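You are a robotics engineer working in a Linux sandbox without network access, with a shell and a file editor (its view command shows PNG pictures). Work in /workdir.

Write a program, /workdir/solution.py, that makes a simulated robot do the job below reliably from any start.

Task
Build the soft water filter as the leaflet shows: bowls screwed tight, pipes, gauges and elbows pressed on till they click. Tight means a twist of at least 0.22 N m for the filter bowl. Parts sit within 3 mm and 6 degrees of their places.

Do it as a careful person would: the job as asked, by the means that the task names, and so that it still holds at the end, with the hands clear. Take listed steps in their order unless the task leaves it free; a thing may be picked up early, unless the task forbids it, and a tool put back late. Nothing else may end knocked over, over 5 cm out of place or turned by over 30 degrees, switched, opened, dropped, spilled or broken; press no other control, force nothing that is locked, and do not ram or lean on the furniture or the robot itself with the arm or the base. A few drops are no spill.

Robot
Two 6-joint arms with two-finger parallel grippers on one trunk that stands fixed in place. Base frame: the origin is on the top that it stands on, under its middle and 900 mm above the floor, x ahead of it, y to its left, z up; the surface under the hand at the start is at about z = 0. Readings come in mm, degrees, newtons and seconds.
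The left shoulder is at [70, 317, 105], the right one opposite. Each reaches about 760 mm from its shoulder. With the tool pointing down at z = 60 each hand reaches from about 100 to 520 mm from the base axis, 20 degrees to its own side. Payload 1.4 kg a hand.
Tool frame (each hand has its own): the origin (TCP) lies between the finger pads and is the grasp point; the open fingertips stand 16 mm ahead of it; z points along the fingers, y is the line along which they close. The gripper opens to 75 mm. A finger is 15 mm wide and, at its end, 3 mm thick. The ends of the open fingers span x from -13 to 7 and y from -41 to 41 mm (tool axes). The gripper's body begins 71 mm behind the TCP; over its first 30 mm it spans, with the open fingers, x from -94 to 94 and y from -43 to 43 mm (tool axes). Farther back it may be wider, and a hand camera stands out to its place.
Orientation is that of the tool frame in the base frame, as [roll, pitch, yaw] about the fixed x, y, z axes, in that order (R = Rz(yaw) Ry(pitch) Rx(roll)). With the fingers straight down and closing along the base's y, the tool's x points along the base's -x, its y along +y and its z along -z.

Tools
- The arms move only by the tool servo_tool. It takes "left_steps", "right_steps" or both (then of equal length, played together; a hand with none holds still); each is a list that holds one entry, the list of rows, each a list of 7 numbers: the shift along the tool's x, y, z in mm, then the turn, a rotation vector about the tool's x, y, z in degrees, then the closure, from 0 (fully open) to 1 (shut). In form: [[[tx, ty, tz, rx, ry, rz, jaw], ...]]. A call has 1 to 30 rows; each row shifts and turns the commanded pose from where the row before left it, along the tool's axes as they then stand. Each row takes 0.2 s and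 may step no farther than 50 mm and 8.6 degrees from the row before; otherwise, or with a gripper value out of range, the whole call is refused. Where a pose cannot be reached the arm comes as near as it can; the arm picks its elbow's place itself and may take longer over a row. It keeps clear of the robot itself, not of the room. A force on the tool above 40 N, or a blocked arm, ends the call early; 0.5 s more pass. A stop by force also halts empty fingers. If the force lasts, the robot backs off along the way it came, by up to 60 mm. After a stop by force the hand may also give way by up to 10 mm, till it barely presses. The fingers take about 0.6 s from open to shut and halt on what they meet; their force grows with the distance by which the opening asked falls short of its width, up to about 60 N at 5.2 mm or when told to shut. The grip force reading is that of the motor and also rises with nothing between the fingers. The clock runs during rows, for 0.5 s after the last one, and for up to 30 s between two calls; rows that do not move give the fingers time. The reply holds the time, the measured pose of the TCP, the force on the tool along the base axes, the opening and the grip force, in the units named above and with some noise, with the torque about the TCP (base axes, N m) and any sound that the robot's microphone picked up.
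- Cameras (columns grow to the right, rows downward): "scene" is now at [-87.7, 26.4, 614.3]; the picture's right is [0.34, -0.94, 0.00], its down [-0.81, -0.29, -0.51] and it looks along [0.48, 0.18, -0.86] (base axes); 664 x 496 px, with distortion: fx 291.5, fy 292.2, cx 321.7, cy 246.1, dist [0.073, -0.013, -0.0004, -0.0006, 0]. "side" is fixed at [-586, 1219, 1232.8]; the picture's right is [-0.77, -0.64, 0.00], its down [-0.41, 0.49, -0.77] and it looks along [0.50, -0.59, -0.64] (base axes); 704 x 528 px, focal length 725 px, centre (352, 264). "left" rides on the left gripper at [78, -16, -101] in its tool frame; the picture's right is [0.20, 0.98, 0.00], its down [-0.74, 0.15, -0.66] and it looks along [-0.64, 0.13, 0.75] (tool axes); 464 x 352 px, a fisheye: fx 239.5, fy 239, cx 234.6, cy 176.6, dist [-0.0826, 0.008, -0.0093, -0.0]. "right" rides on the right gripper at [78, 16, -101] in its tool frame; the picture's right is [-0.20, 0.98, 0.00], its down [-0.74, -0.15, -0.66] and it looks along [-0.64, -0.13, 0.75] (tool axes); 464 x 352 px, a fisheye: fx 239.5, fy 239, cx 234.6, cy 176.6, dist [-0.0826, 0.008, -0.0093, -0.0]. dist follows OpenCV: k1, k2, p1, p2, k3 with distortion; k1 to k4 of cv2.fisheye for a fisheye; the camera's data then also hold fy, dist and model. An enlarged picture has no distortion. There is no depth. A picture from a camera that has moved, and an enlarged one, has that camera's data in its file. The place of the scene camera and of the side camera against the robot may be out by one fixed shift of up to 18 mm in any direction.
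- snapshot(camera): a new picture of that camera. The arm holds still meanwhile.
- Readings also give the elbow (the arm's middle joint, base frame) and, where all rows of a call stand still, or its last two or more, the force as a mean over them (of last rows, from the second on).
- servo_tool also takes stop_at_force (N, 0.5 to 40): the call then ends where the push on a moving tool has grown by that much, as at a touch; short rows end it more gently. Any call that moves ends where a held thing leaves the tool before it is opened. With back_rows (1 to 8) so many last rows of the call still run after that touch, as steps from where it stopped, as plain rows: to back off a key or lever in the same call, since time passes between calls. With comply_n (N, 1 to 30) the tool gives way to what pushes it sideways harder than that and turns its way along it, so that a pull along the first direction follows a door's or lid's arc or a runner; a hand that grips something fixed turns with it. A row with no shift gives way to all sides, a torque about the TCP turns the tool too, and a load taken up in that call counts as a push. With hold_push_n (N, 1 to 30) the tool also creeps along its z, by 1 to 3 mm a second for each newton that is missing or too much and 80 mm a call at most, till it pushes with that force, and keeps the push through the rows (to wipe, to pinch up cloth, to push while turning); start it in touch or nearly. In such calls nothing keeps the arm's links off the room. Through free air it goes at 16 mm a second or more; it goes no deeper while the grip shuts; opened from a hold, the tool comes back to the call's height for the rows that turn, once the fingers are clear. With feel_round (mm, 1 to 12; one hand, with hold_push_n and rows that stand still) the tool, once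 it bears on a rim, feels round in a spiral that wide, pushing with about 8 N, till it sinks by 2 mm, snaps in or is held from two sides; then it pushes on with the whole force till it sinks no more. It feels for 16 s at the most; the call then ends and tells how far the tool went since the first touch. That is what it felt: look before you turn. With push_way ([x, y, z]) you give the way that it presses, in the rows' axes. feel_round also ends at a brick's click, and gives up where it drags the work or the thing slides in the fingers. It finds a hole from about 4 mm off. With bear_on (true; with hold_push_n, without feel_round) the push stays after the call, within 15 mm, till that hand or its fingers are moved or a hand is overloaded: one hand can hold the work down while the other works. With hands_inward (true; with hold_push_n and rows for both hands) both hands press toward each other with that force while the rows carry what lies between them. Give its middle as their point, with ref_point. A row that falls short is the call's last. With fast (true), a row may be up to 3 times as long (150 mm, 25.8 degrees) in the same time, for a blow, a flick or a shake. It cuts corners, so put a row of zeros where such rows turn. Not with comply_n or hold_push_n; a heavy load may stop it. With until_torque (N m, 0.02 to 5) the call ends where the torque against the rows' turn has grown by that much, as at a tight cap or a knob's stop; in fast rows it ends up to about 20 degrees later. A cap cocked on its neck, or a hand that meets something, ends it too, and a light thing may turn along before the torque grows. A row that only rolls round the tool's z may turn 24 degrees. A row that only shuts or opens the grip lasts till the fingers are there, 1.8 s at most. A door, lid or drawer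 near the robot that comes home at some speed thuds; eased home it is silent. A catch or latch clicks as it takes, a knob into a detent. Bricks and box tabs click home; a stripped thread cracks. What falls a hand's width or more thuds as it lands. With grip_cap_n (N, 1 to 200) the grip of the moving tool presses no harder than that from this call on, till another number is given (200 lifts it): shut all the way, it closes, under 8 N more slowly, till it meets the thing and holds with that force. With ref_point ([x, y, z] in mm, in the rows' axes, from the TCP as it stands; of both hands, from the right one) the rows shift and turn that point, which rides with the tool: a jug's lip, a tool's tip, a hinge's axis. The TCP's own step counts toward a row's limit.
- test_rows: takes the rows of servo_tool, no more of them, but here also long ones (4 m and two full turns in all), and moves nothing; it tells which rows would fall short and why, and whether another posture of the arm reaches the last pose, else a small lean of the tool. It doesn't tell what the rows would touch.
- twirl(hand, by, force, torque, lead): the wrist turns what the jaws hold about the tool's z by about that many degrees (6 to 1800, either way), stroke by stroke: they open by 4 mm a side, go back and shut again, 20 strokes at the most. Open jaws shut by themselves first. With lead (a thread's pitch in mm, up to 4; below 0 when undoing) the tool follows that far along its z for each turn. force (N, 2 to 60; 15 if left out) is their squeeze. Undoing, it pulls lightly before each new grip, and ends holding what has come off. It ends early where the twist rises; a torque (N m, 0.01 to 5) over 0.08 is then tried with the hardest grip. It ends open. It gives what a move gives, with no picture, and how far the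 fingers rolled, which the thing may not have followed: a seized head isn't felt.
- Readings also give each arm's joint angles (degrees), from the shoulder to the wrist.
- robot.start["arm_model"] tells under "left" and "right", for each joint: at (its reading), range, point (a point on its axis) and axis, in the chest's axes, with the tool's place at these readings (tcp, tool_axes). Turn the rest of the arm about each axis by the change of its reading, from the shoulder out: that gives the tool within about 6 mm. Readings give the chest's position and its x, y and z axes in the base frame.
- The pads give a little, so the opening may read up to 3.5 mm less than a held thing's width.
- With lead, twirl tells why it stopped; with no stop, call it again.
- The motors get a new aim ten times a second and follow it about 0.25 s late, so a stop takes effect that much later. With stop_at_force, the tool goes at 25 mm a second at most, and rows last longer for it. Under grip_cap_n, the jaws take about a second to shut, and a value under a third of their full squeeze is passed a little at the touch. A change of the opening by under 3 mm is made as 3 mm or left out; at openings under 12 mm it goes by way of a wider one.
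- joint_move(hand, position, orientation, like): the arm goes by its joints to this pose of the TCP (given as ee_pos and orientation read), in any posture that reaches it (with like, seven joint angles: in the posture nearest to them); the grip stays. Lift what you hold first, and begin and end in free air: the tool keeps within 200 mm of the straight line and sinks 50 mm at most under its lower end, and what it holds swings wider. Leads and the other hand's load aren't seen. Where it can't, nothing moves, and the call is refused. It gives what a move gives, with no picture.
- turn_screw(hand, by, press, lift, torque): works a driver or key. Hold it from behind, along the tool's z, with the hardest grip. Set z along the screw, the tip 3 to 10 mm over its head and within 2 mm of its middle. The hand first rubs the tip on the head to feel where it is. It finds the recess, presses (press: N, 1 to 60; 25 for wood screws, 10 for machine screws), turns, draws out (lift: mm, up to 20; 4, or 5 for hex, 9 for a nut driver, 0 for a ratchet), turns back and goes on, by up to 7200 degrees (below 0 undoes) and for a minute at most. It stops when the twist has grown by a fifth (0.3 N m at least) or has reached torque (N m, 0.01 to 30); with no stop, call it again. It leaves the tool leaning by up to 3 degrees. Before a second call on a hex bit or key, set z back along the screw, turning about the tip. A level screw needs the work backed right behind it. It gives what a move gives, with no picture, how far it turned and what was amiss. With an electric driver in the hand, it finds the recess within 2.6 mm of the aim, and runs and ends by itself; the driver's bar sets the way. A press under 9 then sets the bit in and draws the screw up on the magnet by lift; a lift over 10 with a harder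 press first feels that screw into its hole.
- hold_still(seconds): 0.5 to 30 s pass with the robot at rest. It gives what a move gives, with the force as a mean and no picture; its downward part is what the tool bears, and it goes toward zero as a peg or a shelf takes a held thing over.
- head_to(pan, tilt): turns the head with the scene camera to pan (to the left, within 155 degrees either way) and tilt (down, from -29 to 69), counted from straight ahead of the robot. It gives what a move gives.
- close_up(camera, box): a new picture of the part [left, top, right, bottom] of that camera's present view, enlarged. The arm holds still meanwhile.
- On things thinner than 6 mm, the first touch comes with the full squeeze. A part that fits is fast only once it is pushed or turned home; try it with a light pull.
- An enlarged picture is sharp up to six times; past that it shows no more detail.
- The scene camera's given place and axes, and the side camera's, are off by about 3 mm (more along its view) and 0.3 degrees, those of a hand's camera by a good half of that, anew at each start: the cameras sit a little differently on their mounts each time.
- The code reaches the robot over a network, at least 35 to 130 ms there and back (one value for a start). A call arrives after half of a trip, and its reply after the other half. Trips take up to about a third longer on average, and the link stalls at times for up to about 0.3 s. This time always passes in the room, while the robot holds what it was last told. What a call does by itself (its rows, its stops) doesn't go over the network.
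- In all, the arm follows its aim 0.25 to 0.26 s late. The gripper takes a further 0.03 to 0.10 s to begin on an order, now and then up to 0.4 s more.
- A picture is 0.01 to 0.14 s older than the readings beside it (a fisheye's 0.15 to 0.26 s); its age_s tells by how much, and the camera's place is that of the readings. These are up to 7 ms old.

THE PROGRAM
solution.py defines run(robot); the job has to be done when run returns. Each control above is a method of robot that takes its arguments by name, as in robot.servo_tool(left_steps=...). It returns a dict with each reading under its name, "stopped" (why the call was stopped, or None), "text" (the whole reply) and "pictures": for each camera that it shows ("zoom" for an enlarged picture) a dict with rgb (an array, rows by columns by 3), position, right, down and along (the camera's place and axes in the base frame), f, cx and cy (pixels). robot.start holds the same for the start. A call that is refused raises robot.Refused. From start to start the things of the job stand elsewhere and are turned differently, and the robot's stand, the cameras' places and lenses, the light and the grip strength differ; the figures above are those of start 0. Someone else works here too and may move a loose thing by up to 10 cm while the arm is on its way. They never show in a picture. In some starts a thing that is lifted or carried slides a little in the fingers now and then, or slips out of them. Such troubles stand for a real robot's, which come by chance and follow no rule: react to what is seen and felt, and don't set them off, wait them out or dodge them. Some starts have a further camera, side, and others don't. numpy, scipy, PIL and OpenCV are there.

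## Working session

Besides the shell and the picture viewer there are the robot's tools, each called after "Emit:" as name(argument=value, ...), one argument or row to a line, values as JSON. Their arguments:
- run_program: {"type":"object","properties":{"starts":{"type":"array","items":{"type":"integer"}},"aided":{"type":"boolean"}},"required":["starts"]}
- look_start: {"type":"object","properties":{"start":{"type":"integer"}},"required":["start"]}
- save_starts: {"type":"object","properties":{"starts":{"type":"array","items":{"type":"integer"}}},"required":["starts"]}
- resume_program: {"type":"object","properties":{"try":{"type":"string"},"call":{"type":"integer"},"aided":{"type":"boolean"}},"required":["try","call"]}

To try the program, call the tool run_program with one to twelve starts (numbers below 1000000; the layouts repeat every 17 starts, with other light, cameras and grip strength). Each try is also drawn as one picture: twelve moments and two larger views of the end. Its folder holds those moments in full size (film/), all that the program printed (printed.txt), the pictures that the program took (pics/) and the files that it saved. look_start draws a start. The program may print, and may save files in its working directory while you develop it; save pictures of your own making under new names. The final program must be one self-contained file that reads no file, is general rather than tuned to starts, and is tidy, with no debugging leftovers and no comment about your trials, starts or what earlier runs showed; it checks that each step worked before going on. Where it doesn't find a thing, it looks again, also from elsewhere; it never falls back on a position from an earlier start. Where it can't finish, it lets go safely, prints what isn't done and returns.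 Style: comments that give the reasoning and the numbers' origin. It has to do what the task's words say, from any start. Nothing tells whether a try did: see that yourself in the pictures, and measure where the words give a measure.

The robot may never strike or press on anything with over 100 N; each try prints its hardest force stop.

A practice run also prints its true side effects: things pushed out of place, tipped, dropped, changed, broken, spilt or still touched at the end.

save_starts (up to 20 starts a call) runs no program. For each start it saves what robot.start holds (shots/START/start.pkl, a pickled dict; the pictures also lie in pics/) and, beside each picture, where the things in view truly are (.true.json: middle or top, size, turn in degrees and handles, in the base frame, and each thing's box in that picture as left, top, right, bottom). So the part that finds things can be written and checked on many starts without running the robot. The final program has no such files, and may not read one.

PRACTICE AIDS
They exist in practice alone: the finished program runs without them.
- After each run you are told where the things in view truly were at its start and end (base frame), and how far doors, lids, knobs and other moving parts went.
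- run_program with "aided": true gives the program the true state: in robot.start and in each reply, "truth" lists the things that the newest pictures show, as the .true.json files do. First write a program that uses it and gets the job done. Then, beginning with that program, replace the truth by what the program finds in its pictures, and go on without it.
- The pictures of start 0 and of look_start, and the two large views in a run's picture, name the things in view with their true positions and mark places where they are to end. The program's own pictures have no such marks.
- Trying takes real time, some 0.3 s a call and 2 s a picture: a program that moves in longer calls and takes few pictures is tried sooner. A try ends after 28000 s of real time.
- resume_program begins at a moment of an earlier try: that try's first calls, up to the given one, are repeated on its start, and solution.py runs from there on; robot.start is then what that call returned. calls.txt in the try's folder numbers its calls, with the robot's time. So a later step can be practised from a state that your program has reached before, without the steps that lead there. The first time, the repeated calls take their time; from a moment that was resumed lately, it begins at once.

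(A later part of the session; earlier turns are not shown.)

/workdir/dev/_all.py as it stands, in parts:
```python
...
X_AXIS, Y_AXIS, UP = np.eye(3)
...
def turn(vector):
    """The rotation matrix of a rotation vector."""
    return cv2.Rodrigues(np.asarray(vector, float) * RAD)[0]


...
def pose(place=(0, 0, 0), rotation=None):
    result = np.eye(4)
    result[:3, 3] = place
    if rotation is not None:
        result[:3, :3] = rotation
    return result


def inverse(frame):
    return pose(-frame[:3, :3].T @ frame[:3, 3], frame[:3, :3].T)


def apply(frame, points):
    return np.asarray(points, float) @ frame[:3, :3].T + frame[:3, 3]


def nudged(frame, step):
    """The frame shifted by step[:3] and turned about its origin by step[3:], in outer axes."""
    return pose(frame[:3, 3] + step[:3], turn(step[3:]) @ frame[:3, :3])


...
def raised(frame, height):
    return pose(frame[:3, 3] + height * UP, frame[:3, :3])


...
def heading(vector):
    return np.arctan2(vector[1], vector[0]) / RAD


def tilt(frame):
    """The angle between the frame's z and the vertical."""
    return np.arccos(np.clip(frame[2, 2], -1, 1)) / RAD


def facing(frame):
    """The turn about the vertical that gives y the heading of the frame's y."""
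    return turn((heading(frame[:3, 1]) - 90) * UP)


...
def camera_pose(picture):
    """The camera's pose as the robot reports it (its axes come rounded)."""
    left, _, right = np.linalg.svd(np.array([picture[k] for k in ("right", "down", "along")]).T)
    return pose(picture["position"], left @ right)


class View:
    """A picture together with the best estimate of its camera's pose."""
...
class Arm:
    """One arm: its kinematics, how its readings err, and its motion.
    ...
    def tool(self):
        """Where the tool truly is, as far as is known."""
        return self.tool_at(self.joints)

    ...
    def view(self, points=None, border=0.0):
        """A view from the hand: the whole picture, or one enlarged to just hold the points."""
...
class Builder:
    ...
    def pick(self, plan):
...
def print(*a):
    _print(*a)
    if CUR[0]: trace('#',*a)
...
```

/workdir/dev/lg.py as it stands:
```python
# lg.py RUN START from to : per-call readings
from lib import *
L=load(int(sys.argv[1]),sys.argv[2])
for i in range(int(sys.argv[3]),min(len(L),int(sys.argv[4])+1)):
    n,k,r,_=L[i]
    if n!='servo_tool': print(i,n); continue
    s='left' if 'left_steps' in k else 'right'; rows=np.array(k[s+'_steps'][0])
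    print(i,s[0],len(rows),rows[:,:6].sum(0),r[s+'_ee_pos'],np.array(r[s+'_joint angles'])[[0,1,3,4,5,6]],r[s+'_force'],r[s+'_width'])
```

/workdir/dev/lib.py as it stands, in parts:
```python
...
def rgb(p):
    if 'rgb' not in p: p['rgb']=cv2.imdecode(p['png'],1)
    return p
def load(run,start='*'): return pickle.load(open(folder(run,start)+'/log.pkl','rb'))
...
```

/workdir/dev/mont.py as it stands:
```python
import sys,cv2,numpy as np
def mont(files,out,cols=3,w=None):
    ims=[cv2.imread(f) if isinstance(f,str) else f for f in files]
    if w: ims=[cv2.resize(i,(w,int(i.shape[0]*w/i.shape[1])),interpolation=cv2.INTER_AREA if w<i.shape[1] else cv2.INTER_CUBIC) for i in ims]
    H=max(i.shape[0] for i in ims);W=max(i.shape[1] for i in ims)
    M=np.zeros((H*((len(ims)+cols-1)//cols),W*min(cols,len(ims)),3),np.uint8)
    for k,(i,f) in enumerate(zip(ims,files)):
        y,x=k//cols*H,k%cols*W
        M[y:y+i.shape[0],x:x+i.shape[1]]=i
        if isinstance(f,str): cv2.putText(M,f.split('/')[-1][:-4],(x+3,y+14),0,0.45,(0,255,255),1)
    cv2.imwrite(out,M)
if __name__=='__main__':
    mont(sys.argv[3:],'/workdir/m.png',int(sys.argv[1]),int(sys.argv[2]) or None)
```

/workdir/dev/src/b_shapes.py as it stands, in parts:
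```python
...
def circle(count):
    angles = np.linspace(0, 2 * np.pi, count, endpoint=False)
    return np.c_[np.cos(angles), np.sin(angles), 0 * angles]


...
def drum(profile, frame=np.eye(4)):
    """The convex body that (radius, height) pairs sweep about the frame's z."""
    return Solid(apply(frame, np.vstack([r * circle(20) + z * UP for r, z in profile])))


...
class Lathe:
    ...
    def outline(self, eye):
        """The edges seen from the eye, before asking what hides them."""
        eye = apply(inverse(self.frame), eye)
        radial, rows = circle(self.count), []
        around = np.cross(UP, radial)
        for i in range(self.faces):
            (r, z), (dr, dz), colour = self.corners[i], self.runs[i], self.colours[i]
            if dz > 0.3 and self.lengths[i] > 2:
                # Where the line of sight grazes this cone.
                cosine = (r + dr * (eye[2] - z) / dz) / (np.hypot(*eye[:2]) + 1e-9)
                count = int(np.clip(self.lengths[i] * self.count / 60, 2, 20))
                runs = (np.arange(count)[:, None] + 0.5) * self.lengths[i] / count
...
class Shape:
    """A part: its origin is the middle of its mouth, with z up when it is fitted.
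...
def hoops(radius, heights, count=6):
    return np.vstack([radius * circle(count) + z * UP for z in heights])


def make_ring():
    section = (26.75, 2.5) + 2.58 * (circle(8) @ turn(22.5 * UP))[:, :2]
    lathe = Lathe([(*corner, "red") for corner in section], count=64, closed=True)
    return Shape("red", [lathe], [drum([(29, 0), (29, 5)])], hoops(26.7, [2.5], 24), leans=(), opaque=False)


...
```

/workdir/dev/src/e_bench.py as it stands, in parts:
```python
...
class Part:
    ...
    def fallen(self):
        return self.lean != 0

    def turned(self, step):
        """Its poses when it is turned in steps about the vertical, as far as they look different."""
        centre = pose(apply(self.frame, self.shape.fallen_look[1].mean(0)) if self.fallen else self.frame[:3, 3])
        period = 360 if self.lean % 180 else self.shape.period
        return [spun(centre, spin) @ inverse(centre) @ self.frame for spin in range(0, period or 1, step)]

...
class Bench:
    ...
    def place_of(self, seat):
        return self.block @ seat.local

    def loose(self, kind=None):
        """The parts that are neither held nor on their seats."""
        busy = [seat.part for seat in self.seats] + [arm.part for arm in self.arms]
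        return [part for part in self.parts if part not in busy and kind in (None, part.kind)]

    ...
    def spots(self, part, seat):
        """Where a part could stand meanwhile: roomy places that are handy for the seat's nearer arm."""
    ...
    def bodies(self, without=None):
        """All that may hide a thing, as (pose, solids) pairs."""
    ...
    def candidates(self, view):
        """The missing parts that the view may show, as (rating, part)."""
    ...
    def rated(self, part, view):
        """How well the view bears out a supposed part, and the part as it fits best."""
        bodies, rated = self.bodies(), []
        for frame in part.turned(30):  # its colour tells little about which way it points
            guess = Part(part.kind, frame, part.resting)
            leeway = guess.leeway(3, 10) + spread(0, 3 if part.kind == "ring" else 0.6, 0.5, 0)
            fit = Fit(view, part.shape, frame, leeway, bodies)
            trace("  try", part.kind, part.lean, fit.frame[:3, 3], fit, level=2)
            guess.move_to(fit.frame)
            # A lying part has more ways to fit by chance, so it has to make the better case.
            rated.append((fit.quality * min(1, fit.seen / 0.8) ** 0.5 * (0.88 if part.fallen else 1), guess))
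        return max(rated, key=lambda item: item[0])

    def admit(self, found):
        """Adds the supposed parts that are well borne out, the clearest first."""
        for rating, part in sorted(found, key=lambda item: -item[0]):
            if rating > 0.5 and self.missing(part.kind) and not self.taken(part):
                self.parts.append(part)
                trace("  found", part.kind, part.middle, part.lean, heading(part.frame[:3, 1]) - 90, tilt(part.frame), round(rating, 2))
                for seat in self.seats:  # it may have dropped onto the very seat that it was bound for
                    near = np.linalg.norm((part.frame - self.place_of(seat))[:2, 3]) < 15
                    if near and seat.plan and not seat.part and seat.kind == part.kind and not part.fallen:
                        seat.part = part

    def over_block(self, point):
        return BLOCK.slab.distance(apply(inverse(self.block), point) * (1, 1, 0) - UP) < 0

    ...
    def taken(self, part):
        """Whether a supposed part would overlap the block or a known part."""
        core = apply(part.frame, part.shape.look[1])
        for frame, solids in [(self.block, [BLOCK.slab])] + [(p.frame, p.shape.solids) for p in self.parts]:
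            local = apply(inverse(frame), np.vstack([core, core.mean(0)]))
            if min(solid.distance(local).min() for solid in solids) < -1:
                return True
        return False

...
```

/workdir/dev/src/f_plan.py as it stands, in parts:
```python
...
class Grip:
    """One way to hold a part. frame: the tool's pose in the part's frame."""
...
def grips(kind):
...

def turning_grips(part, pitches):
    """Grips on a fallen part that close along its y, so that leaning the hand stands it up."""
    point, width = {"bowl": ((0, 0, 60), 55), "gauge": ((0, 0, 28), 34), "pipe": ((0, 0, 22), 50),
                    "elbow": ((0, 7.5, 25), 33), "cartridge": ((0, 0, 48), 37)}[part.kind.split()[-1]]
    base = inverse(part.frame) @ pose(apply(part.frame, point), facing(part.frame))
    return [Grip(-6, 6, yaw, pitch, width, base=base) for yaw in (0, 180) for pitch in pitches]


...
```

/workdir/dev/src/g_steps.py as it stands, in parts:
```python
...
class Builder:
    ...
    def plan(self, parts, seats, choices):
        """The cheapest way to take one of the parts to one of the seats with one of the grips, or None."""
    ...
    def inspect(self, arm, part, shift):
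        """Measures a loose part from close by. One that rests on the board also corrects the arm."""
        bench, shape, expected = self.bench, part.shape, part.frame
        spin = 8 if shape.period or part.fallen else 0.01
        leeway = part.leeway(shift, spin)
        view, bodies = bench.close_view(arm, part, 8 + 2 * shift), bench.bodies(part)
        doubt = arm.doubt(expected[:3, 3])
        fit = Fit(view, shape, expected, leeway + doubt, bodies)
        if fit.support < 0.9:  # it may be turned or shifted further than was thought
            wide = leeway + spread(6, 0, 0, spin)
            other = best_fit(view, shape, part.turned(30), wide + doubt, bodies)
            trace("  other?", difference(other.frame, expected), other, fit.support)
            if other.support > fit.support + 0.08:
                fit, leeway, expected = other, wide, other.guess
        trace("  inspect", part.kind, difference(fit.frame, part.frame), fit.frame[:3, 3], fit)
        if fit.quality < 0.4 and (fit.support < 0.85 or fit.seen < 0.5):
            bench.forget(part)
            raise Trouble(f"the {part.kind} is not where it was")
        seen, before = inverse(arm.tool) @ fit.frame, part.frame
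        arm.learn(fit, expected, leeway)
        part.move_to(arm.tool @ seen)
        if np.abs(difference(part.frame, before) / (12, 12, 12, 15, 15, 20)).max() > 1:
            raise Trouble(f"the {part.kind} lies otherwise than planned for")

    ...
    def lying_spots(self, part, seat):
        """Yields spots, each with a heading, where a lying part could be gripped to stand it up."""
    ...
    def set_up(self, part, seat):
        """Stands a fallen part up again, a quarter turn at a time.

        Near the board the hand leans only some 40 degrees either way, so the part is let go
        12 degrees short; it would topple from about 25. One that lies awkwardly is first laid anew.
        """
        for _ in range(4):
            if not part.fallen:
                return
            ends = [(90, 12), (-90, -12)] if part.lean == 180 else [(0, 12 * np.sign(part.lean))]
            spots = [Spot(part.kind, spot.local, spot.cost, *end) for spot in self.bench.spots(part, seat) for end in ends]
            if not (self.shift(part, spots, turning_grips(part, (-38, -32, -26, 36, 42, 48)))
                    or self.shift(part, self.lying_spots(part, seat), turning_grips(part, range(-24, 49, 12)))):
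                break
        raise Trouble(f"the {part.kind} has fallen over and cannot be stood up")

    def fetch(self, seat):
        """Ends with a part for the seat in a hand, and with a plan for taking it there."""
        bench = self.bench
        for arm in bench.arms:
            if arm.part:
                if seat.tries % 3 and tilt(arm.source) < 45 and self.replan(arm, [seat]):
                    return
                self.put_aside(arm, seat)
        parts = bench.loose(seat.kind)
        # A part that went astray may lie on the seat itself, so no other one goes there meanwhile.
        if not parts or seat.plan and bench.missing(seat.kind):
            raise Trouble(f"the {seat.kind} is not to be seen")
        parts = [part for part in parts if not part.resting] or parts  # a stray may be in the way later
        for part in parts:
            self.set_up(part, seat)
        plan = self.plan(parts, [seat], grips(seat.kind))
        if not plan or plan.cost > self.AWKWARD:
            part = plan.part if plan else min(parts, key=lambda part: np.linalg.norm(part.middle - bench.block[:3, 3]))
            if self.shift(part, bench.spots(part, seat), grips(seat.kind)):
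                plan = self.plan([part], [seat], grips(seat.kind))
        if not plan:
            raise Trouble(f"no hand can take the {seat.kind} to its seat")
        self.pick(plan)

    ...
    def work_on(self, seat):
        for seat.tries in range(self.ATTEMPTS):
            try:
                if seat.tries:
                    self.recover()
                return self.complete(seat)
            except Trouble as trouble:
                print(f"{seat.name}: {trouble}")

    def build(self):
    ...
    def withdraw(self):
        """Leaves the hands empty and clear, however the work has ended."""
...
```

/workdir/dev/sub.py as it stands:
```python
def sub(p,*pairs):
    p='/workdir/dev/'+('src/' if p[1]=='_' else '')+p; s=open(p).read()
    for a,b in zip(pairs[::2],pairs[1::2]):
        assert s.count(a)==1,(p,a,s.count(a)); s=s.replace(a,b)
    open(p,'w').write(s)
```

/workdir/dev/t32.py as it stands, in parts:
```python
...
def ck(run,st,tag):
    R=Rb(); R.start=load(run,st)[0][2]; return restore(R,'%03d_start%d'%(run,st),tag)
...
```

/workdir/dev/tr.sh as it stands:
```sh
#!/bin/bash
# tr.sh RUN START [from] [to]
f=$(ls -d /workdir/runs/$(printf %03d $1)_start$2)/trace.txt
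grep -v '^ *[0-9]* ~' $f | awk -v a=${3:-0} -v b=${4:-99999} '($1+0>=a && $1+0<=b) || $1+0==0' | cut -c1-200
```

```bash
cd /workdir/dev; grep -n "DROPPED\|found\|#" ../runs/032_start1/trace.txt | cut -c1-130 | uniq -f2 | tail -n +14 | grep -v "no hand\|cannot be"; n=$(grep "inlet elbow: dropped" ../runs/032_start1/trace.txt | awk '{print $1}'); ./tr.sh 32 1 $n 9999 | grep -v "try\|block left\|slid" | cut -c1-190
```

```text
267:  37    found bowl [441.4 481.8  57.2] 0 -0.65 0.00 0.65
271:  40    found bowl [443.  565.2  58.9] 0 0.17 0.00 0.64
281:  55  DROPPED ring
282:  55  # sediment sealing ring: dropped
292:  64    found ring [ 337.  -242.2   17.2] 0 -0.03 0.00 0.88
371: 157  DROPPED sediment cartridge
372: 157  # sediment cartridge: dropped
441: 165    found sediment cartridge [371.2 389.6  27.6] 90 -91.0 90.0 0.87
568: 321  DROPPED bowl
569: 321  # sediment bowl: dropped
610: 328    found bowl [435.7 561.5  56. ] 0 0.15 0.00 0.73
660: 387  DROPPED link pipe
661: 387  # first link pipe: dropped
844: 400    found link pipe [278.3 368.4  18.4] 90 -4.6 90.0 0.82
867: 421  DROPPED gauge
868: 421  # inlet gauge: dropped
974: 429    found gauge [246.3 459.6  29.1] 0 0.37 4.3 0.77
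1019: 485  DROPPED gauge
1020: 485  # outlet gauge: dropped
1230: 497    found gauge [ 256.8 -108.1   28.7] 0 -0.09 0.00 0.89
1305: 607  DROPPED inlet elbow
1306: 607  # inlet elbow: dropped
1381: 615    found inlet elbow [313.1 426.1  28.3] 0 -38.5 0.00 0.94
1387: 622  # inlet elbow: the left arm was stopped: stopped in row 1 (left hand): the force on the tool passed its limit at 40 N (
1444: 662  DROPPED outlet elbow
1445: 662  # outlet elbow: dropped
1524: 670    found outlet elbow [ 245.6 -134.3   17.7] 90 -132.9 90.9 0.84
1567: 705  # outlet elbow: the left arm was stopped: stopped in row 1 (left hand): the force on the tool passed its limit at 40 N 
1664: 779  # undone ['sediment sealing ring', 'carbon sealing ring', 'resin sealing ring', 'first link pipe', 'second link pipe']
 607     ! servo_tool None ['heard: thud']
 607  DROPPED inlet elbow
 607  # inlet elbow: dropped
 608    gripped 0.00 43.6
 615    found inlet elbow [313.1 426.1  28.3] 0 -38.5 0.00 0.94
 615  SEAT inlet elbow left [313.1 426.1  11.3] pitch 8 yaw 51.5 89.9 cost 0.03 0.06 1.9
 618    inspect inlet elbow [ 1.5 -0.9 -0.9  0.3 -0.2  0.4] [314.7 425.2  10.4] s0.99 c0.84 v1.00 q0.88 n127
 620    inspect inlet elbow [ 0.4 -0.3  0.1  0.4 -0.2 -0. ] [314.9 424.9  10.5] s0.99 c0.78 v1.00 q0.84 n125
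 622     ! servo_tool stopped in row 1 (left hand): the force on the tool passed its limit at 40 N (the readings are from after the stop); the commanded pose is now the measured one ['stops 
 622  # inlet elbow: the left arm was stopped: stopped in row 1 (left hand): the force on the tool passed its limit at 40 N (the readings are from after the stop); the commanded pose is now 
 623     ! servo_tool None ['stops so far: 1, the hardest at 40 N']
 624     ! servo_tool None ['stops so far: 1, the hardest at 40 N']
 624  SEAT inlet elbow left [314.7 424.8  10.5] pitch 8 yaw 51.9 89.9 cost 0.03 0.06 1.9
 625     ! servo_tool None ['stops so far: 1, the hardest at 40 N']
 626     ! servo_tool None ['stops so far: 1, the hardest at 40 N']
 627    inspect inlet elbow [ 1.3  0.2  0.1  0.3 -0.2  0.6] [316.1 425.   10.5] s0.98 c0.82 v1.00 q0.85 n124
 628     ! servo_tool None ['stops so far: 1, the hardest at 40 N']
 629    inspect inlet elbow [ 0.9 -0.8 -0.2  0.5 -0.1 -0.1] [316.8 424.1  10.4] s0.99 c0.80 v1.00 q0.85 n124
 630     ! servo_tool None ['stops so far: 1, the hardest at 40 N']
 631     ! servo_tool None ['stops so far: 1, the hardest at 40 N']
 631    gripped 17.0 56.9
 632    held inlet elbow [ 0.3 -0.1  0.4  0.2 -0.1 -0.1] [ 3.3  0.  28.3] s0.97 c0.41 v0.47 q0.53 n56
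 633     ! servo_tool None ['stops so far: 1, the hardest at 40 N']
 634     ! servo_tool None ['stops so far: 1, the hardest at 40 N']
 635    held inlet elbow [ 0.1 -0.   0.1  0.1 -0.1 -0.4] [ 3.3 -0.1 28.2] s0.97 c0.61 v0.47 q0.66 n56
 636    offset [-0.1  0.4 18.7]
 637     ! servo_tool None ['stops so far: 1, the hardest at 40 N']
 638    held inlet elbow [ 0.  0.  0.  0. -0. -0.] [ 3.3 -0.1 28.2] s0.98 c0.51 v0.47 q0.61 n57
 639    offset [-0.   0.4 -0.4]
 640     ! servo_tool None ['stops so far: 1, the hardest at 40 N']
 640    entered 13.6 5.9 [1.1, 0.4, 0.4]
 641     ! servo_tool None ['stops so far: 1, the hardest at 40 N']
 641    lowered 0 [-0.3 -0.   1.6] [-0.1, -0.5, 5.0]
 642     ! servo_tool None ['stops so far: 1, the hardest at 40 N']
 642    pressed 8 [-0.3  0.5  1. ] [-0.1, 0.4, 13.6] 17.0
 643     ! servo_tool None ['heard: snap', 'stops so far: 1, the hardest at 40 N']
 643    pressed 12 [-0.3  0.5 -0.1] [-0.9, 0.2, 14.8] 17.0
 644     ! servo_tool None ['stops so far: 1, the hardest at 40 N']
 645     ! servo_tool None ['stops so far: 1, the hardest at 40 N']
 646     ! servo_tool None ['stops so far: 1, the hardest at 40 N']
 648    review [-0.3 -0.   0.5] 0.47 0.53 s0.97 c0.69 v0.88 q0.76 n109
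 649     ! servo_tool None ['stops so far: 1, the hardest at 40 N']
 649    checkpoint outlet elbow 649
 649  SEAT outlet elbow right [ 246.2 -230.9    9.6] pitch 15 yaw -268.3 89.9 cost 0.01 0.44 1.4
 650     ! servo_tool None ['stops so far: 1, the hardest at 40 N']
 651     ! servo_tool None ['stops so far: 1, the hardest at 40 N']
 652     ! servo_tool None ['stops so far: 1, the hardest at 40 N']
 653     ! servo_tool None ['stops so far: 1, the hardest at 40 N']
 654    block right [0. 0. 0. 0. 0. 0.] s0.00 c0.00 v0.00 q0.00 n0
 655    inspect outlet elbow [ 0.9 -0.6 -0.1  0.1  0.2 -1.6] [ 247.1 -231.5    9.5] s1.00 c0.92 v1.00 q0.95 n123
 656     ! servo_tool None ['stops so far: 1, the hardest at 40 N']
 657    inspect outlet elbow [-0.2 -0.3  0.2  0.1  0.2 -0.1] [ 247.  -231.8    9.8] s0.99 c0.85 v1.00 q0.89 n123
 658     ! servo_tool None ['stops so far: 1, the hardest at 40 N']
 659     ! servo_tool None ['stops so far: 1, the hardest at 40 N']
 659    gripped 17.0 57.2
 660    held outlet elbow [-0.5  0.2  0.3  0.1  0.3  0.7] [ 5.3  0.1 27.4] s0.95 c0.91 v0.66 q0.89 n80
 661     ! servo_tool None ['stops so far: 1, the hardest at 40 N']
 662     ! servo_tool None ['heard: thud', 'stops so far: 1, the hardest at 40 N']
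 662  DROPPED outlet elbow
 662  # outlet elbow: dropped
 663     ! servo_tool None ['stops so far: 1, the hardest at 40 N']
 663    gripped 0.00 43.7
 664     ! servo_tool None ['stops so far: 1, the hardest at 40 N']
 665     ! servo_tool None ['stops so far: 1, the hardest at 40 N']
 666     ! servo_tool None ['stops so far: 1, the hardest at 40 N']
 670    found outlet elbow [ 245.6 -134.3   17.7] 90 -132.9 90.9 0.84
 670  SEAT free spot left [ 257.2 -121.9   18. ] pitch -12 yaw 47.1 30.1 cost 0.92 4.6 3.2
 671     ! servo_tool None ['stops so far: 1, the hardest at 40 N']
 672     ! servo_tool None ['stops so far: 1, the hardest at 40 N']
 673     ! servo_tool None ['stops so far: 1, the hardest at 40 N']
 674     ! servo_tool None ['stops so far: 1, the hardest at 40 N']
 676    inspect outlet elbow [-2.5 -2.7  0.9 -2.4 -2.5 -1. ] [ 254.7 -124.6   18.9] s0.98 c0.91 v1.00 q0.92 n126
 677     ! servo_tool None ['stops so far: 1, the hardest at 40 N']
 678     ! servo_tool None ['stops so far: 1, the hardest at 40 N']
 679     ! servo_tool None ['stops so far: 1, the hardest at 40 N']
 680    inspect outlet elbow [ 0.5  0.4  0.5  1.1 -0.9  0.2] [ 255.4 -124.    19.3] s0.97 c0.88 v1.00 q0.88 n124
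 681     ! servo_tool None ['stops so far: 1, the hardest at 40 N']
 682     ! servo_tool None ['stops so far: 1, the hardest at 40 N']
 683     ! servo_tool None ['stops so far: 1, the hardest at 40 N']
 684     ! servo_tool None ['stops so far: 1, the hardest at 40 N']
 685     ! servo_tool None ['stops so far: 1, the hardest at 40 N']
 685    gripped 32.2 57.0
 686    held outlet elbow [-0.3  0.6 -0.3  0.5  0.8  0. ] [-22.6   7.8   5. ] s0.96 c0.76 v0.65 q0.80 n80
 687     ! servo_tool None ['stops so far: 1, the hardest at 40 N']
 688     ! servo_tool None ['stops so far: 1, the hardest at 40 N']
 689     ! servo_tool None ['stops so far: 1, the hardest at 40 N']
 690    held outlet elbow [-0.  -0.1  0.2  0.5  0.6 -0.3] [-22.5   7.7   4.9] s1.00 c0.63 v0.65 q0.74 n83
 691     ! servo_tool None ['stops so far: 1, the hardest at 40 N']
 692     ! servo_tool None ['stops so far: 1, the hardest at 40 N']
 693     ! servo_tool None ['stops so far: 1, the hardest at 40 N']
 694     ! servo_tool None ['stops so far: 1, the hardest at 40 N']
 694  SEAT free spot left [347.1 487.5  18.5] pitch 36 yaw 29.9 -60.1 cost 0.92 2.3 0.34
 695     ! servo_tool None ['stops so far: 1, the hardest at 40 N']
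 696     ! servo_tool None ['stops so far: 1, the hardest at 40 N']
 697    inspect outlet elbow [ 2.6 -0.9  0.8  7.8  5.1  0.6] [349.6 486.6  19.3] s0.97 c0.82 v1.00 q0.84 n121
 698     ! servo_tool None ['stops so far: 1, the hardest at 40 N']
 699    inspect outlet elbow [ 0.3  0.3 -0.3  0.5  0.   0.1] [349.8 486.9  18.9] s0.97 c0.68 v1.00 q0.75 n118
 700     ! servo_tool None ['stops so far: 1, the hardest at 40 N']
 701     ! servo_tool None ['stops so far: 1, the hardest at 40 N']
 702     ! servo_tool None ['stops so far: 1, the hardest at 40 N']
 703     ! servo_tool None ['stops so far: 1, the hardest at 40 N']
 704     ! servo_tool None ['stops so far: 1, the hardest at 40 N']
 705     ! servo_tool stopped in row 1 (left hand): the force on the tool passed its limit at 40 N (the readings are from after the stop); the commanded pose is now the measured one ['stops 
 705  # outlet elbow: the left arm was stopped: stopped in row 1 (left hand): the force on the tool passed its limit at 40 N (the readings are from after the stop); the commanded pose is now
 706     ! servo_tool None ['stops so far: 2, the hardest at 40 N']
 707     ! servo_tool None ['stops so far: 2, the hardest at 40 N']
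 707  SEAT free spot left [349.7 486.8  18.9] pitch 36 yaw 30.7 -65.5 cost 0.92 2.7 0.42
 708     ! servo_tool None ['stops so far: 2, the hardest at 40 N']
 709     ! servo_tool None ['stops so far: 2, the hardest at 40 N']
 710    inspect outlet elbow [ 5.4  0.2 -0.2 -0.6 -0.1 -1.2] [355.1 487.   18.7] s0.99 c0.86 v1.00 q0.89 n123
 711     ! servo_tool None ['stops so far: 2, the hardest at 40 N']
 712     ! servo_tool None ['stops so far: 2, the hardest at 40 N']
 713    inspect outlet elbow [0.3 0.3 0.4 0.3 0.1 0. ] [355.1 487.3  18.9] s0.98 c0.71 v1.00 q0.78 n121
 714     ! servo_tool None ['stops so far: 2, the hardest at 40 N']
 715     ! servo_tool None ['stops so far: 2, the hardest at 40 N']
 716     ! servo_tool None ['stops so far: 2, the hardest at 40 N']
 717     ! servo_tool None ['stops so far: 2, the hardest at 40 N']
 718     ! servo_tool None ['stops so far: 2, the hardest at 40 N']
 718    gripped 32.0 56.9
 719    held outlet elbow [ 1.1  0.1  1.   0.7  0.5 -1.5] [-19.5   7.7  26.1] s0.90 c0.43 v0.76 q0.54 n82
 720     ! servo_tool None ['stops so far: 2, the hardest at 40 N']
 721     ! servo_tool None ['stops so far: 2, the hardest at 40 N']
 722     ! servo_tool None ['stops so far: 2, the hardest at 40 N']
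 723    held outlet elbow [-0.   0.1  0.6 -0.4 -0.7  1.7] [-19.1   7.7  25.7] s0.98 c0.52 v0.74 q0.65 n87
 725     ! servo_tool None ['stops so far: 2, the hardest at 40 N']
 726     ! servo_tool None ['stops so far: 2, the hardest at 40 N']
 727     ! servo_tool None ['stops so far: 2, the hardest at 40 N']
 728     ! servo_tool None ['stops so far: 2, the hardest at 40 N']
 728  SEAT free spot left [331.9 506.2   9.6] pitch 15 yaw 14.8 29.9 cost 0.01 0.03 0.00
 729     ! servo_tool None ['stops so far: 2, the hardest at 40 N']
 730     ! servo_tool None ['stops so far: 2, the hardest at 40 N']
 731    inspect outlet elbow [-0.8 -1.6  0.5  0.1 -0.1 -0.3] [331.1 504.6  10. ] s0.97 c0.99 v1.00 q0.96 n118
 732     ! servo_tool None ['stops so far: 2, the hardest at 40 N']
 733    inspect outlet elbow [ 1.  -1.3 -0.3  0.1 -0.  -0.4] [332.  503.3   9.5] s0.97 c0.99 v1.00 q0.96 n120
 734     ! servo_tool None ['stops so far: 2, the hardest at 40 N']
 735     ! servo_tool None ['stops so far: 2, the hardest at 40 N']
 736     ! servo_tool None ['stops so far: 2, the hardest at 40 N']
 736    gripped 17.0 57.0
 737    held outlet elbow [-0.3  0.2  1.1  0.2 -0.2  0.8] [ 6.8  0.1 27.6] s0.94 c0.88 v0.68 q0.86 n83
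 738     ! servo_tool None ['stops so far: 2, the hardest at 40 N']
 739     ! servo_tool None ['stops so far: 2, the hardest at 40 N']
 740    held outlet elbow [-0.1  0.   0.1 -0.   0.1  0.1] [ 6.9  0.1 27.5] s0.91 c0.89 v0.68 q0.84 n80
 741     ! servo_tool None ['stops so far: 2, the hardest at 40 N']
 742     ! servo_tool None ['stops so far: 2, the hardest at 40 N']
 743     ! servo_tool None ['stops so far: 2, the hardest at 40 N']
 744     ! servo_tool None ['stops so far: 2, the hardest at 40 N']
 744  SEAT outlet elbow left [331.8 479.4   9.6] pitch 22 yaw -59.0 -0.05 cost 0.66 2.1 2.1
 745     ! servo_tool None ['stops so far: 2, the hardest at 40 N']
 746     ! servo_tool None ['stops so far: 2, the hardest at 40 N']
 748    inspect outlet elbow [ 0.1  2.4  0.6  0.2 -0.1  0.6] [331.9 481.8  10.1] s0.99 c0.97 v1.00 q0.97 n127
 749     ! servo_tool None ['stops so far: 2, the hardest at 40 N']
 750    inspect outlet elbow [-0.1  0.3  0.1  0.   0.  -0.2] [331.6 481.7   9.8] s1.00 c0.93 v1.00 q0.95 n126
 751     ! servo_tool None ['stops so far: 2, the hardest at 40 N']
 752     ! servo_tool None ['stops so far: 2, the hardest at 40 N']
 752    gripped 32.2 57.3
 753    held outlet elbow [-0.6 -0.5  0.3  0.   0.2 -0.1] [ 9.3  7.8 27.2] s0.99 c0.86 v0.64 q0.89 n82
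 754     ! servo_tool None ['stops so far: 2, the hardest at 40 N']
 755     ! servo_tool None ['stops so far: 2, the hardest at 40 N']
 756     ! servo_tool None ['stops so far: 2, the hardest at 40 N']
 757    held outlet elbow [-0.1 -0.   0.  -0.1  0.2  0.1] [ 9.3  7.7 27.1] s0.98 c0.70 v0.64 q0.77 n81
 758    offset [ 1.   2.  18.9]
 759     ! servo_tool None ['stops so far: 2, the hardest at 40 N']
 760     ! servo_tool None ['stops so far: 2, the hardest at 40 N']
 761     ! servo_tool None ['stops so far: 2, the hardest at 40 N']
 762    held outlet elbow [-0.1 -0.1  0.1 -0.1 -0.1 -0.4] [ 9.4  7.7 27. ] s1.00 c0.66 v0.64 q0.77 n83
 763    offset [0.3 0.7 0. ]
 764     ! servo_tool None ['stops so far: 2, the hardest at 40 N']
 764    entered 13.6 5.9 [0.2, 0.2, 0.8]
 765     ! servo_tool None ['stops so far: 2, the hardest at 40 N']
 765    lowered 0 [ 0.1 -0.2  1.4] [0.2, 0.1, 3.5]
 766     ! servo_tool None ['stops so far: 2, the hardest at 40 N']
 766    pressed 8 [-0.3 -0.2  0.7] [0.2, -1.6, 10.9] 32.2
 767     ! servo_tool None ['stops so far: 2, the hardest at 40 N']
 767    pressed 12 [-0.1  0.8 -0.2] [-0.1, 0.2, 13.7] 32.2
 768     ! servo_tool None ['stops so far: 2, the hardest at 40 N']
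 768    pressed 16 [-0.8  0.8 -0.5] [-1.3, 0.5, 15.4] 32.2
 769     ! servo_tool None ['stops so far: 2, the hardest at 40 N']
 769    pressed 20 [-1.5  1.2 -1. ] [-0.2, -1.0, 17.8] 32.2
 770     ! servo_tool None ['heard: snap', 'stops so far: 2, the hardest at 40 N']
 770    pressed 24 [-2.4  2.1 -2.5] [-0.5, -1.2, 20.8] 32.2
 771     ! servo_tool None ['stops so far: 2, the hardest at 40 N']
 772     ! servo_tool None ['stops so far: 2, the hardest at 40 N']
 773     ! servo_tool None ['stops so far: 2, the hardest at 40 N']
 775    review [-0.6  0.3  0.4] 0.94 -359.2 s1.00 c0.68 v1.00 q0.78 n128
 776     ! servo_tool None ['stops so far: 2, the hardest at 40 N']
 777     ! servo_tool None ['stops so far: 2, the hardest at 40 N']
 778     ! servo_tool None ['stops so far: 2, the hardest at 40 N']
 779     ! servo_tool None ['stops so far: 2, the hardest at 40 N']
 779  # undone ['sediment sealing ring', 'carbon sealing ring', 'resin sealing ring', 'first link pipe', 'second link pipe']
```

```bash
cd /workdir/dev; sed -i 's/cut -c1-200/grep -v "None \\[.stops so far" | cut -c1-200/' tr.sh; python3 lg.py 32 1 619 623 | cut -c1-200;  python3 lg.py 32 1 700 706 | cut -c1-200; python3 - <<'EOF'
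from lib import *
L=load(32,1)
for c in (622,705): print(L[c][1]); print(L[c][2]['text'][:900])
EOF
```

```text
619 l 4 [ 3.1 -3.4 13.2 -0.1  0.  -0.7] [317.8, 430.2, 61.8] [-29.6   7.  110.8  54.9  92.1  26.8] [0.9, 1.2, 0.4] 33.9
620 close_up
621 l 5 [ 3.2  0.5 21.7  0.4  0.2  0.4] [318.1, 429.5, 39.7] [-29.4   8.2 114.7  49.6  92.1  26.7] [0.3, -0.2, 0.3] 33.9
622 l 4 [0. 0. 0. 0. 0. 0.] [318.6, 429.9, 41.0] [-29.6   8.1 114.6  49.6  91.7  26.8] [0.7, 1.2, 0.3] 24.2
623 l 4 [0. 0. 0. 0. 0. 0.] [318.6, 429.7, 40.9] [-29.6   8.1 114.6  49.6  91.7  26.7] [1.4, 0.3, 0.7] 37.1
700 l 5 [ 9.8 -1.8 14.1 -0.6 -0.2  0.2] [328.6, 467.3, 30.9] [-27.4  -6.6 137.9  13.2  99.    1.2] [-3.0, -1.4, 7.5] 49.1
701 l 4 [ 0.7 -1.1  0.7  0.4  0.1  0.2] [328.6, 467.2, 30.8] [-27.4  -6.8 138.3  12.8  99.    1.2] [-3.5, -1.9, 9.9] 49.0
702 l 3 [ 1.2 -0.   1.5 -0.1  0.2 -0.1] [328.4, 467.6, 30.7] [-27.5  -6.8 138.3  12.8  98.9   1.2] [-4.7, -2.4, 10.1] 49.0
703 l 3 [ 0.5 -0.6  1.7 -0.  -0.   0.1] [328.6, 467.2, 30.6] [-27.4  -6.8 138.3  12.8  98.9   1.2] [-4.9, -2.4, 11.2] 49.0
704 l 3 [ 0.5 -0.4  1.8  0.1  0.   0.1] [328.7, 467.1, 30.5] [-27.4  -6.8 138.3  12.7  98.9   1.2] [-7.6, -2.8, 13.7] 49.0
705 l 4 [0. 0. 0. 0. 0. 0.] [334.3, 468.4, 30.1] [-27.2  -6.2 138.4  11.1  98.8   1.3] [0.7, 1.4, 0.7] 38.2
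706 l 4 [0. 0. 0. 0. 0. 0.] [332.7, 471.2, 31.6] [-27.1  -6.4 138.3  11.2 100.1   1.1] [-0.6, 0.2, 1.2] 51.2
{'left_steps': [[[0.0, 0.0, 0.0, 0.0, 0.0, 0.0, 1.0], [0.0, 0.0, 0.0, 0.0, 0.0, 0.0, 1.0], [0.0, 0.0, 0.0, 0.0, 0.0, 0.0, 1.0], [0.0, 0.0, 0.0, 0.0, 0.0, 0.0, 1.0]]], 'grip_cap_n': 200}
clock: 1299.2
left_ee_pos: [318.6, 429.9, 41.0]
left_orientation: [-178.0, 7.6, -123.4]
left_force: [0.7, 1.2, 0.3]
left_mean force: [0.29, 0.07, 2.7]
left_wrist_torque: [0.0, 0.01, 0.0]
left_width: 24.2
left_grasp_force: 6.2
left_joint angles: [-29.6, 8.1, 0.0, 114.6, 49.6, 91.7, 26.8]
left_elbow: [110.0, 328.0, 366.0]
right_ee_pos: [234.1, -432.6, 197.8]
right_orientation: [-178.4, 13.8, 143.8]
right_force: [0.2, 0.0, 0.7]
right_mean force: [-0.11, 0.43, -0.19]
right_wrist_torque: [0.02, 0.01, -0.01]
right_width: 45.4
right_grasp_force: 0.1
right_joint angles: [-36.1, -12.1, 0.0, 97.8, 80.5, 91.6, 0.0]
right_elbow: [31.0, -278.9, 363.1]
left joints allow a turn about the tool's z of: [150.0, -90.0]
chest position: [-0.1, 0.1, 105.0]
chest axes: [[1.0, 0.0, 0.0], [0.0, 1.0, 0.0], [0.0, 0.0, 1.0]]
head pan, tilt: [18.7, 57.5]
stops so far: 1, the hardest at 40 N
stopped in row 1 (left ha
{'left_steps': [[[0.0, 0.0, 0.0, 0.0, 0.0, 0.0, 1.0], [0.0, 0.0, 0.0, 0.0, 0.0, 0.0, 1.0], [0.0, 0.0, 0.0, 0.0, 0.0, 0.0, 1.0], [0.0, 0.0, 0.0, 0.0, 0.0, 0.0, 1.0]]], 'grip_cap_n': 200}
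clock: 1475.1
left_ee_pos: [334.3, 468.4, 30.1]
left_orientation: [172.2, 37.0, -151.2]
left_force: [0.7, 1.4, 0.7]
left_mean force: [-6.22, -3.52, 13.72]
left_wrist_torque: [-0.01, -0.01, 0.03]
left_width: 38.2
left_grasp_force: 0.1
left_joint angles: [-27.2, -6.2, 0.0, 138.4, 11.1, 98.8, 1.3]
left_elbow: [52.1, 296.0, 367.1]
right_ee_pos: [238.4, -436.1, 200.4]
right_orientation: [-178.2, 14.7, 144.2]
right_force: [-0.7, 0.2, 0.2]
right_mean force: [-0.73, 0.84, 0.51]
right_wrist_torque: [-0.04, -0.03, 0.0]
right_width: 13.0
right_grasp_force: 0.1
right_joint angles: [-36.0, -11.6, 0.0, 96.9, 80.0, 91.7, -0.2]
right_elbow: [32.9, -280.1, 363.9]
left joints allow a turn about the tool's z of: [120.0, -120.0]
chest position: [-0.1, 0.1, 105.0]
chest axes: [[1.0, 0.0, 0.0], [0.0, 1.0, 0.0], [0.0, 0.0, 1.0]]
head pan, tilt: [18.7, 57.5]
stops so far: 2, the hardest at 40 N
stopped in row 1
```

```bash
cd /workdir/dev; cat > /tmp/ed.py <<'EOF'
from sub import sub
sub('b_shapes.py','radial, rows = circle(self.count), []','radial, rows = circle(self.count), [np.empty((0, 10))]')
sub('e_bench.py',
'''        bodies, rated = self.bodies(), []
        for frame in part.turned(30):  # its colour tells little about which way it points
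''','''        bodies, rated = self.bodies(), []
        frames = part.turned(30)  # its colour tells little about which way it points
        if part.kind == "ring" and not part.resting:  # it may be propped up on something
            ray = view.frame[:3, 3] - part.middle
            frames += [nudged(part.frame, np.r_[13 * ray / ray[2], 28 * axis]) for axis in circle(8)]
        for frame in frames:
''',
'''                for seat in self.seats:  # it may have dropped onto the very seat that it was bound for
                    near = np.linalg.norm((part.frame - self.place_of(seat))[:2, 3]) < 15
                    if near and seat.plan and not seat.part and seat.kind == part.kind and not part.fallen:
                        seat.part = part
''','''                if not part.resting and not part.fallen:
                    self.lodge(part)

    def lodge(self, part):
        """Tells what an upright stray is on: the very seat that it was bound for, or a level surface."""
        for seat in self.seats:
            near = np.linalg.norm((part.frame - self.place_of(seat))[:2, 3]) < 15
            if near and seat.plan and not seat.part and seat.kind == part.kind:
                seat.part = part
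        height = part.frame[2, 3] - (self.block[2, 3] if self.over_block(part.middle) else self.board)
        if tilt(part.frame) < 1 and abs(height) < 4:
            part.frame, part.resting = raised(part.frame, -height), True
''')
sub('f_plan.py',
'''def turning_grips(part, pitches):
    """Grips on a fallen part that close along its y, so that leaning the hand stands it up."""
    point, width = {"bowl": ((0, 0, 60), 55), "gauge": ((0, 0, 28), 34), "pipe": ((0, 0, 22), 50),
                    "elbow": ((0, 7.5, 25), 33), "cartridge": ((0, 0, 48), 37)}[part.kind.split()[-1]]
    base = inverse(part.frame) @ pose(apply(part.frame, point), facing(part.frame))
    return [Grip(-6, 6, yaw, pitch, width, base=base) for yaw in (0, 180) for pitch in pitches]
''','''def level_grips(part, point, width, yaws, pitches):
    """Grips that close level on a point of a fallen part."""
    base = inverse(part.frame) @ pose(apply(part.frame, point), facing(part.frame))
    return [Grip(-6, 6, yaw, pitch, width, base=base) for yaw in yaws for pitch in pitches]


def turning_grips(part, pitches):
    """Grips that close along a fallen part's y, so that leaning the hand stands it up."""
    point, width = {"bowl": ((0, 0, 60), 55), "gauge": ((0, 0, 28), 34), "pipe": ((0, 0, 22), 50),
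                    "elbow": ((0, 7.5, 25), 33), "cartridge": ((0, 0, 48), 37)}[part.kind.split()[-1]]
    return level_grips(part, point, width, (0, 180), pitches)


def lying_grips(part):
    """All grips on a fallen part; a pipe may also be taken by the two ends of an upright."""
    pitches, length = range(-24, 49, 12), part.shape.height
    posts = {"pipe": (-16, 16), "elbow": (0,)}.get(part.kind.split()[-1], ())
    return turning_grips(part, pitches) + [
        grip for y in posts for grip in level_grips(part, (0, y, length / 2), length, (90, 270), pitches)]
''')
sub('g_steps.py','turning_grips(part, range(-24, 49, 12))','lying_grips(part)',
'(12, 12, 12, 15, 15, 20)','(12, 12, 12, 5, 5, 20)',
'''        parts = [part for part in parts if not part.resting] or parts  # a stray may be in the way later
''','''        # One that leans on something or is on the block would be in the way.
        parts = [part for part in parts if not part.resting or bench.over_block(part.middle)] or parts
''',
'''    except Trouble as trouble:
        print(trouble)
    builder.withdraw()''','''    except Exception as error:  # whatever ends the work, the hands must still let go safely
        print(error)
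    builder.withdraw()''')
EOF
PYTHONPATH=. python3 /tmp/ed.py; cat > t43.py <<'EOF'
from t32 import *
def desc(pl):
    for o in (pl.pick,pl.place):
        z=o.tool[:3,2]; yaw=heading(o.tool[:3,1])-90; print('   ',pl.arm.side,o.tool[:3,3],'yaw %.0f pitch %.0f w%.0f'%(yaw,np.degrees(np.arctan2(z@turn(yaw*UP)[:,0],-z[2])),pl.grip.width),o.joints,'%.1f'%o.cost)
for st in (1,6):
    B=ck(32,st,'failed first link pipe'); b=B.bench; seat=b.seats[9]; part=[p for p in b.loose('link pipe') if p.fallen][0]; t=time.time()
    print(st,part.middle,heading(part.frame[:3,1]),b.board)
    S=list(itertools.islice(B.lying_spots(part,seat),6)); pl=B.plan([part],S,lying_grips(part)); print(time.time()-t,len(S))
    if pl: desc(pl)
for st,k in ((1,0),(6,2)):
    B=ck(32,st,'failed '+['sediment','carbon','resin'][k]+' sealing ring'); b=B.bench; seat=b.seats[k]; part=b.parts[-1]; print(st,part.frame[:3,3],tilt(part.frame),b.board); b.lodge(part); print(part.resting)
    pl=B.plan([part],[seat],grips('ring'))
    if pl: desc(pl)
EOF
python3 t43.py; grep "DROPPED\|try\|#" ../runs/032_start13/trace.txt | awk '$1>150' | head -20 | cut -c1-150
```

```text
1 [278.3 368.4  18.4] 85.37490012641433 9.56134158881936
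1.3363854885101318 6
    left [279.5 383.5  29.5] yaw 85 pitch 12 w32 [-24.9  -4.3 130.1  48.5  99.3  64.6] 2.7
    left [369.6 436.   29.6] yaw -60 pitch 12 w32 [-23.9  18.  104.7  56.   76.9 -79.2] 2.8
6 [206.7 281.   18.9] 62.91348049335834 10.36955314213089
2.6021952629089355 6
    left [213.6 294.4  31.2] yaw 63 pitch 12 w32 [  3.4 -25.  144.5  54.6 103.1  65.7] 2.3
    left [368.7 442.9  30.4] yaw -60 pitch 8 w32 [-18.8  14.1 110.1  49.3  85.7 -78.9] 3.5
1 [ 337.  -242.2   14.7] 0.0 9.56134158881936
False
6 [ 432.4 -197.9    9.8] 0.0 10.36955314213089
True
    right [ 411.3 -181.2   28. ] yaw 45 pitch 30 w5 [ 13.5  11.9 116.6  25.9  73.3 -31.6] 4.2
    right [340.2 100.2  72.4] yaw 75 pitch 30 w5 [ 47.6  36.7  70.2  49.8  65.9 -23.2] 2.8
 207 ~  try ring 0 [ 398.3 -192.8   23. ] s0.30 c0.49 v0.94 q0.19 n36
 207  # resin sealing ring: the ring is not to be seen
 254 ~  try ring 0 [ 404.6 -234.8   16.1] s0.56 c0.87 v0.20 q0.20 n14
 266 ~  try ring 0 [ 399.2 -191.1   22.7] s0.28 c0.59 v0.93 q0.20 n33
 266  # resin sealing ring: the ring is not to be seen
 325 ~  try ring 0 [ 399.8 -189.6   23.3] s0.35 c0.63 v0.94 q0.26 n42
 325  # resin sealing ring: the ring is not to be seen
 384 ~  try ring 0 [ 398.6 -192.5   23.7] s0.30 c0.51 v0.94 q0.20 n36
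 384  # resin sealing ring: the ring is not to be seen
 384  # undone ['resin sealing ring', 'resin cartridge', 'carbon cartridge', 'sediment cartridge', 'resin bowl', 'carbon bowl', 'sediment bowl', 'firs
```

```bash
cd /workdir/dev; cat > /tmp/ed.py <<'EOF'
from sub import sub
sub('e_bench.py','''        """Whether a supposed part would overlap the block or a known part."""
''','''        """Whether a supposed part is a known one, or would overlap one or the block."""
        if any(np.linalg.norm(other.middle - part.middle) < 15 for other in self.parts if other.kind == part.kind):
            return True
''')
EOF
PYTHONPATH=. python3 /tmp/ed.py; ./tr.sh 32 13 140 165 | cut -c1-150; python3 lg.py 32 13 148 160 | cut -c1-100; python3 sh.py 32 13 152p 154p 156p 207p
```

```text
 140    inspect ring [-0.5  0.2 -1.  -0.5  0.2 -0. ] [ 403.8 -228.9   19.4] s0.97 c0.86 v0.91 q0.87 n112
 142    gripped 4.4 12.7
 143    slid? ring [ 0.7  0.1  1.4 -5.8  0.4  4.9] s0.92 c0.79 v0.68 q0.78 n80 0.90
 143    held ring [ 0.7  0.2  1.4 -5.5  0.3  3. ] [  0.4 -27.4  13.4] s0.90 c0.79 v0.68 q0.76 n78
 145  DROPPED ring
 145  # resin sealing ring: dropped
 146    gripped 0.00 0.10
148 r 5 [-24.9   6.7 -29.7   1.2  -0.8  -0.5] [299.2, 86.2, 127.6] [ 48.   26.6  76.3  52.8  53.5 -3
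149 r 23 [ 115.9 -134.8 -132.    38.    19.1   53. ] [356.9, -148.0, 177.5] [27.  14.7 74.9 79.5 89.
150 snapshot
151 r 11 [110.   84.3 -16.7  -3.7  -0.2 -16.5] [217.3, -145.5, 179.2] [ 43.8 -10.2 100.5  78.9  88.7
152 snapshot
153 r 24 [  20.4 -266.6  -19.7   22.4   -1.4   75.5] [232.6, -436.4, 195.1] [-37.4 -11.1  97.6  80.9
154 l 26 [-157.2 -323.    47.    14.2    1.4   70.9] [358.5, 57.4, 182.9] [39.3 27.3 56.3 84.4 90.5 
155 snapshot
156 l 11 [  97.2 -102.7  -23.6    4.1   -0.7   17.1] [216.2, 52.6, 181.2] [57.5  5.1 85.5 78.2 90.2 
157 snapshot
158 l 19 [ -2.3 278.8   4.2 -12.3   0.6 -54.7] [360.3, 302.9, 177.9] [-0.2  6.3 84.9 77.2 90.7 -0.2]
159 snapshot
160 l 11 [145.   -0.6 -24.6   0.5   1.   -1.8] [218.4, 301.3, 179.5] [ -0.4 -23.6 109.7  82.6  90.4 
```

View /workdir/m.png

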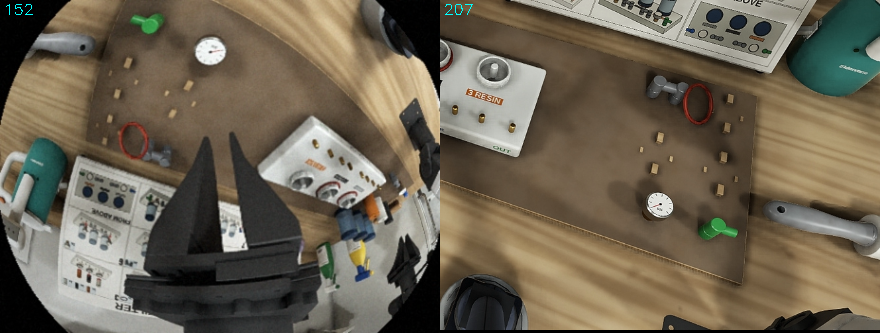

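```bash
cd /workdir/dev; cat > /tmp/ed.py <<'EOF'
from sub import sub
sub('e_bench.py',
'''        frames = part.turned(30)  # its colour tells little about which way it points
        if part.kind == "ring" and not part.resting:  # it may be propped up on something
            ray = view.frame[:3, 3] - part.middle
            frames += [nudged(part.frame, np.r_[13 * ray / ray[2], 28 * axis]) for axis in circle(8)]
        for frame in frames:
''','''        for frame in part.turned(30):  # its colour tells little about which way it points
''',
'return self.lean != 0','return abs(self.lean) > 45',
'.mean(0)) if self.fallen else self.frame[:3, 3])','.mean(0)) if self.lean else self.frame[:3, 3])',
'(0.88 if part.fallen else 1)','(0.88 if part.lean else 1)')
sub('b_shapes.py','''    return Shape("red", [lathe], [drum([(29, 0), (29, 5)])], hoops(26.7, [2.5], 24), leans=(), opaque=False)''',
'''    # It has no side to lie on, but may end propped against another part.
    return Shape("red", [lathe], [drum([(29, 0), (29, 5)])], hoops(26.7, [2.5], 24), leans=(32,), opaque=False)''')
EOF
PYTHONPATH=. python3 /tmp/ed.py; cat > t44.py <<'EOF'
from t32 import *
B=ck(32,13,'failed resin sealing ring'); b=B.bench; L=load(32,13); arm=b.arms[1]; LEVEL[0]=1
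for c,k in ((150,149),(152,151)):
    arm.joints=np.array(L[k][2]['right_joint angles'])[Arm.JOINTS]; arm.reading=L[k][2]
    v=View(rgb(L[c][2]['pictures']['right']),arm.tool@arm.mount,arm.balance); t=time.time(); F=b.candidates(v); print(c,time.time()-t)
    for r,q in F: print('  %.2f'%r,q.lean,q.middle,tilt(q.frame),heading(q.frame[:3,2]))
B=ck(32,13,'failed resin sealing ring'); b=B.bench
p=rgb(L[207][2]['pictures']['zoom']); F=b.candidates(View(p,b.scene_error@camera_pose(p),b.scene_balance))
for r,q in F: print('  %.2f'%r,q.lean,q.middle,tilt(q.frame),heading(q.frame[:3,2]))
b.admit(F); part=b.parts[-1]
pl=B.plan([part],[b.seats[2]],grips('ring')); print(pl and (pl.cost,pl.pick.tool))
pl=B.plan([part],b.spots(part,b.seats[2])[:6],grips('ring')); print(pl and (pl.cost,pl.pick.tool))
EOF
python3 t44.py
```

```text
150 2.6735522747039795
  0.82 32 [ 394.5 -183.8   30.8] 50.9577533501707 128.74578203179445
152 2.7197399139404297
  0.61 32 [ 397.4 -185.    31.5] 32.0 -117.83734405152308
  0.26 0 [ 399.1 -190.2   26. ] 23.323884194779374 -129.19182233143687
  0.62 32 [ 393.9 -184.7   31.3] 35.423811480323934 -116.49812649112405
  found ring [ 393.9 -184.7   31.3] 32 -88.2 35.4 0.62
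(np.float64(3.653905014999972), array([[  -0.6,   -0.6,    0.4,  372.5],
       [  -0.3,    0.7,    0.6, -172.3],
       [  -0.7,    0.3,   -0.7,   47.5],
       [   0. ,    0. ,    0. ,    1. ]]))
(np.float64(4.373688275977766), array([[  -0.7,   -0.6,    0.4,  373.6],
       [  -0.4,    0.7,    0.6, -171.5],
       [  -0.6,    0.3,   -0.7,   47.8],
       [   0. ,    0. ,    0. ,    1. ]]))
```

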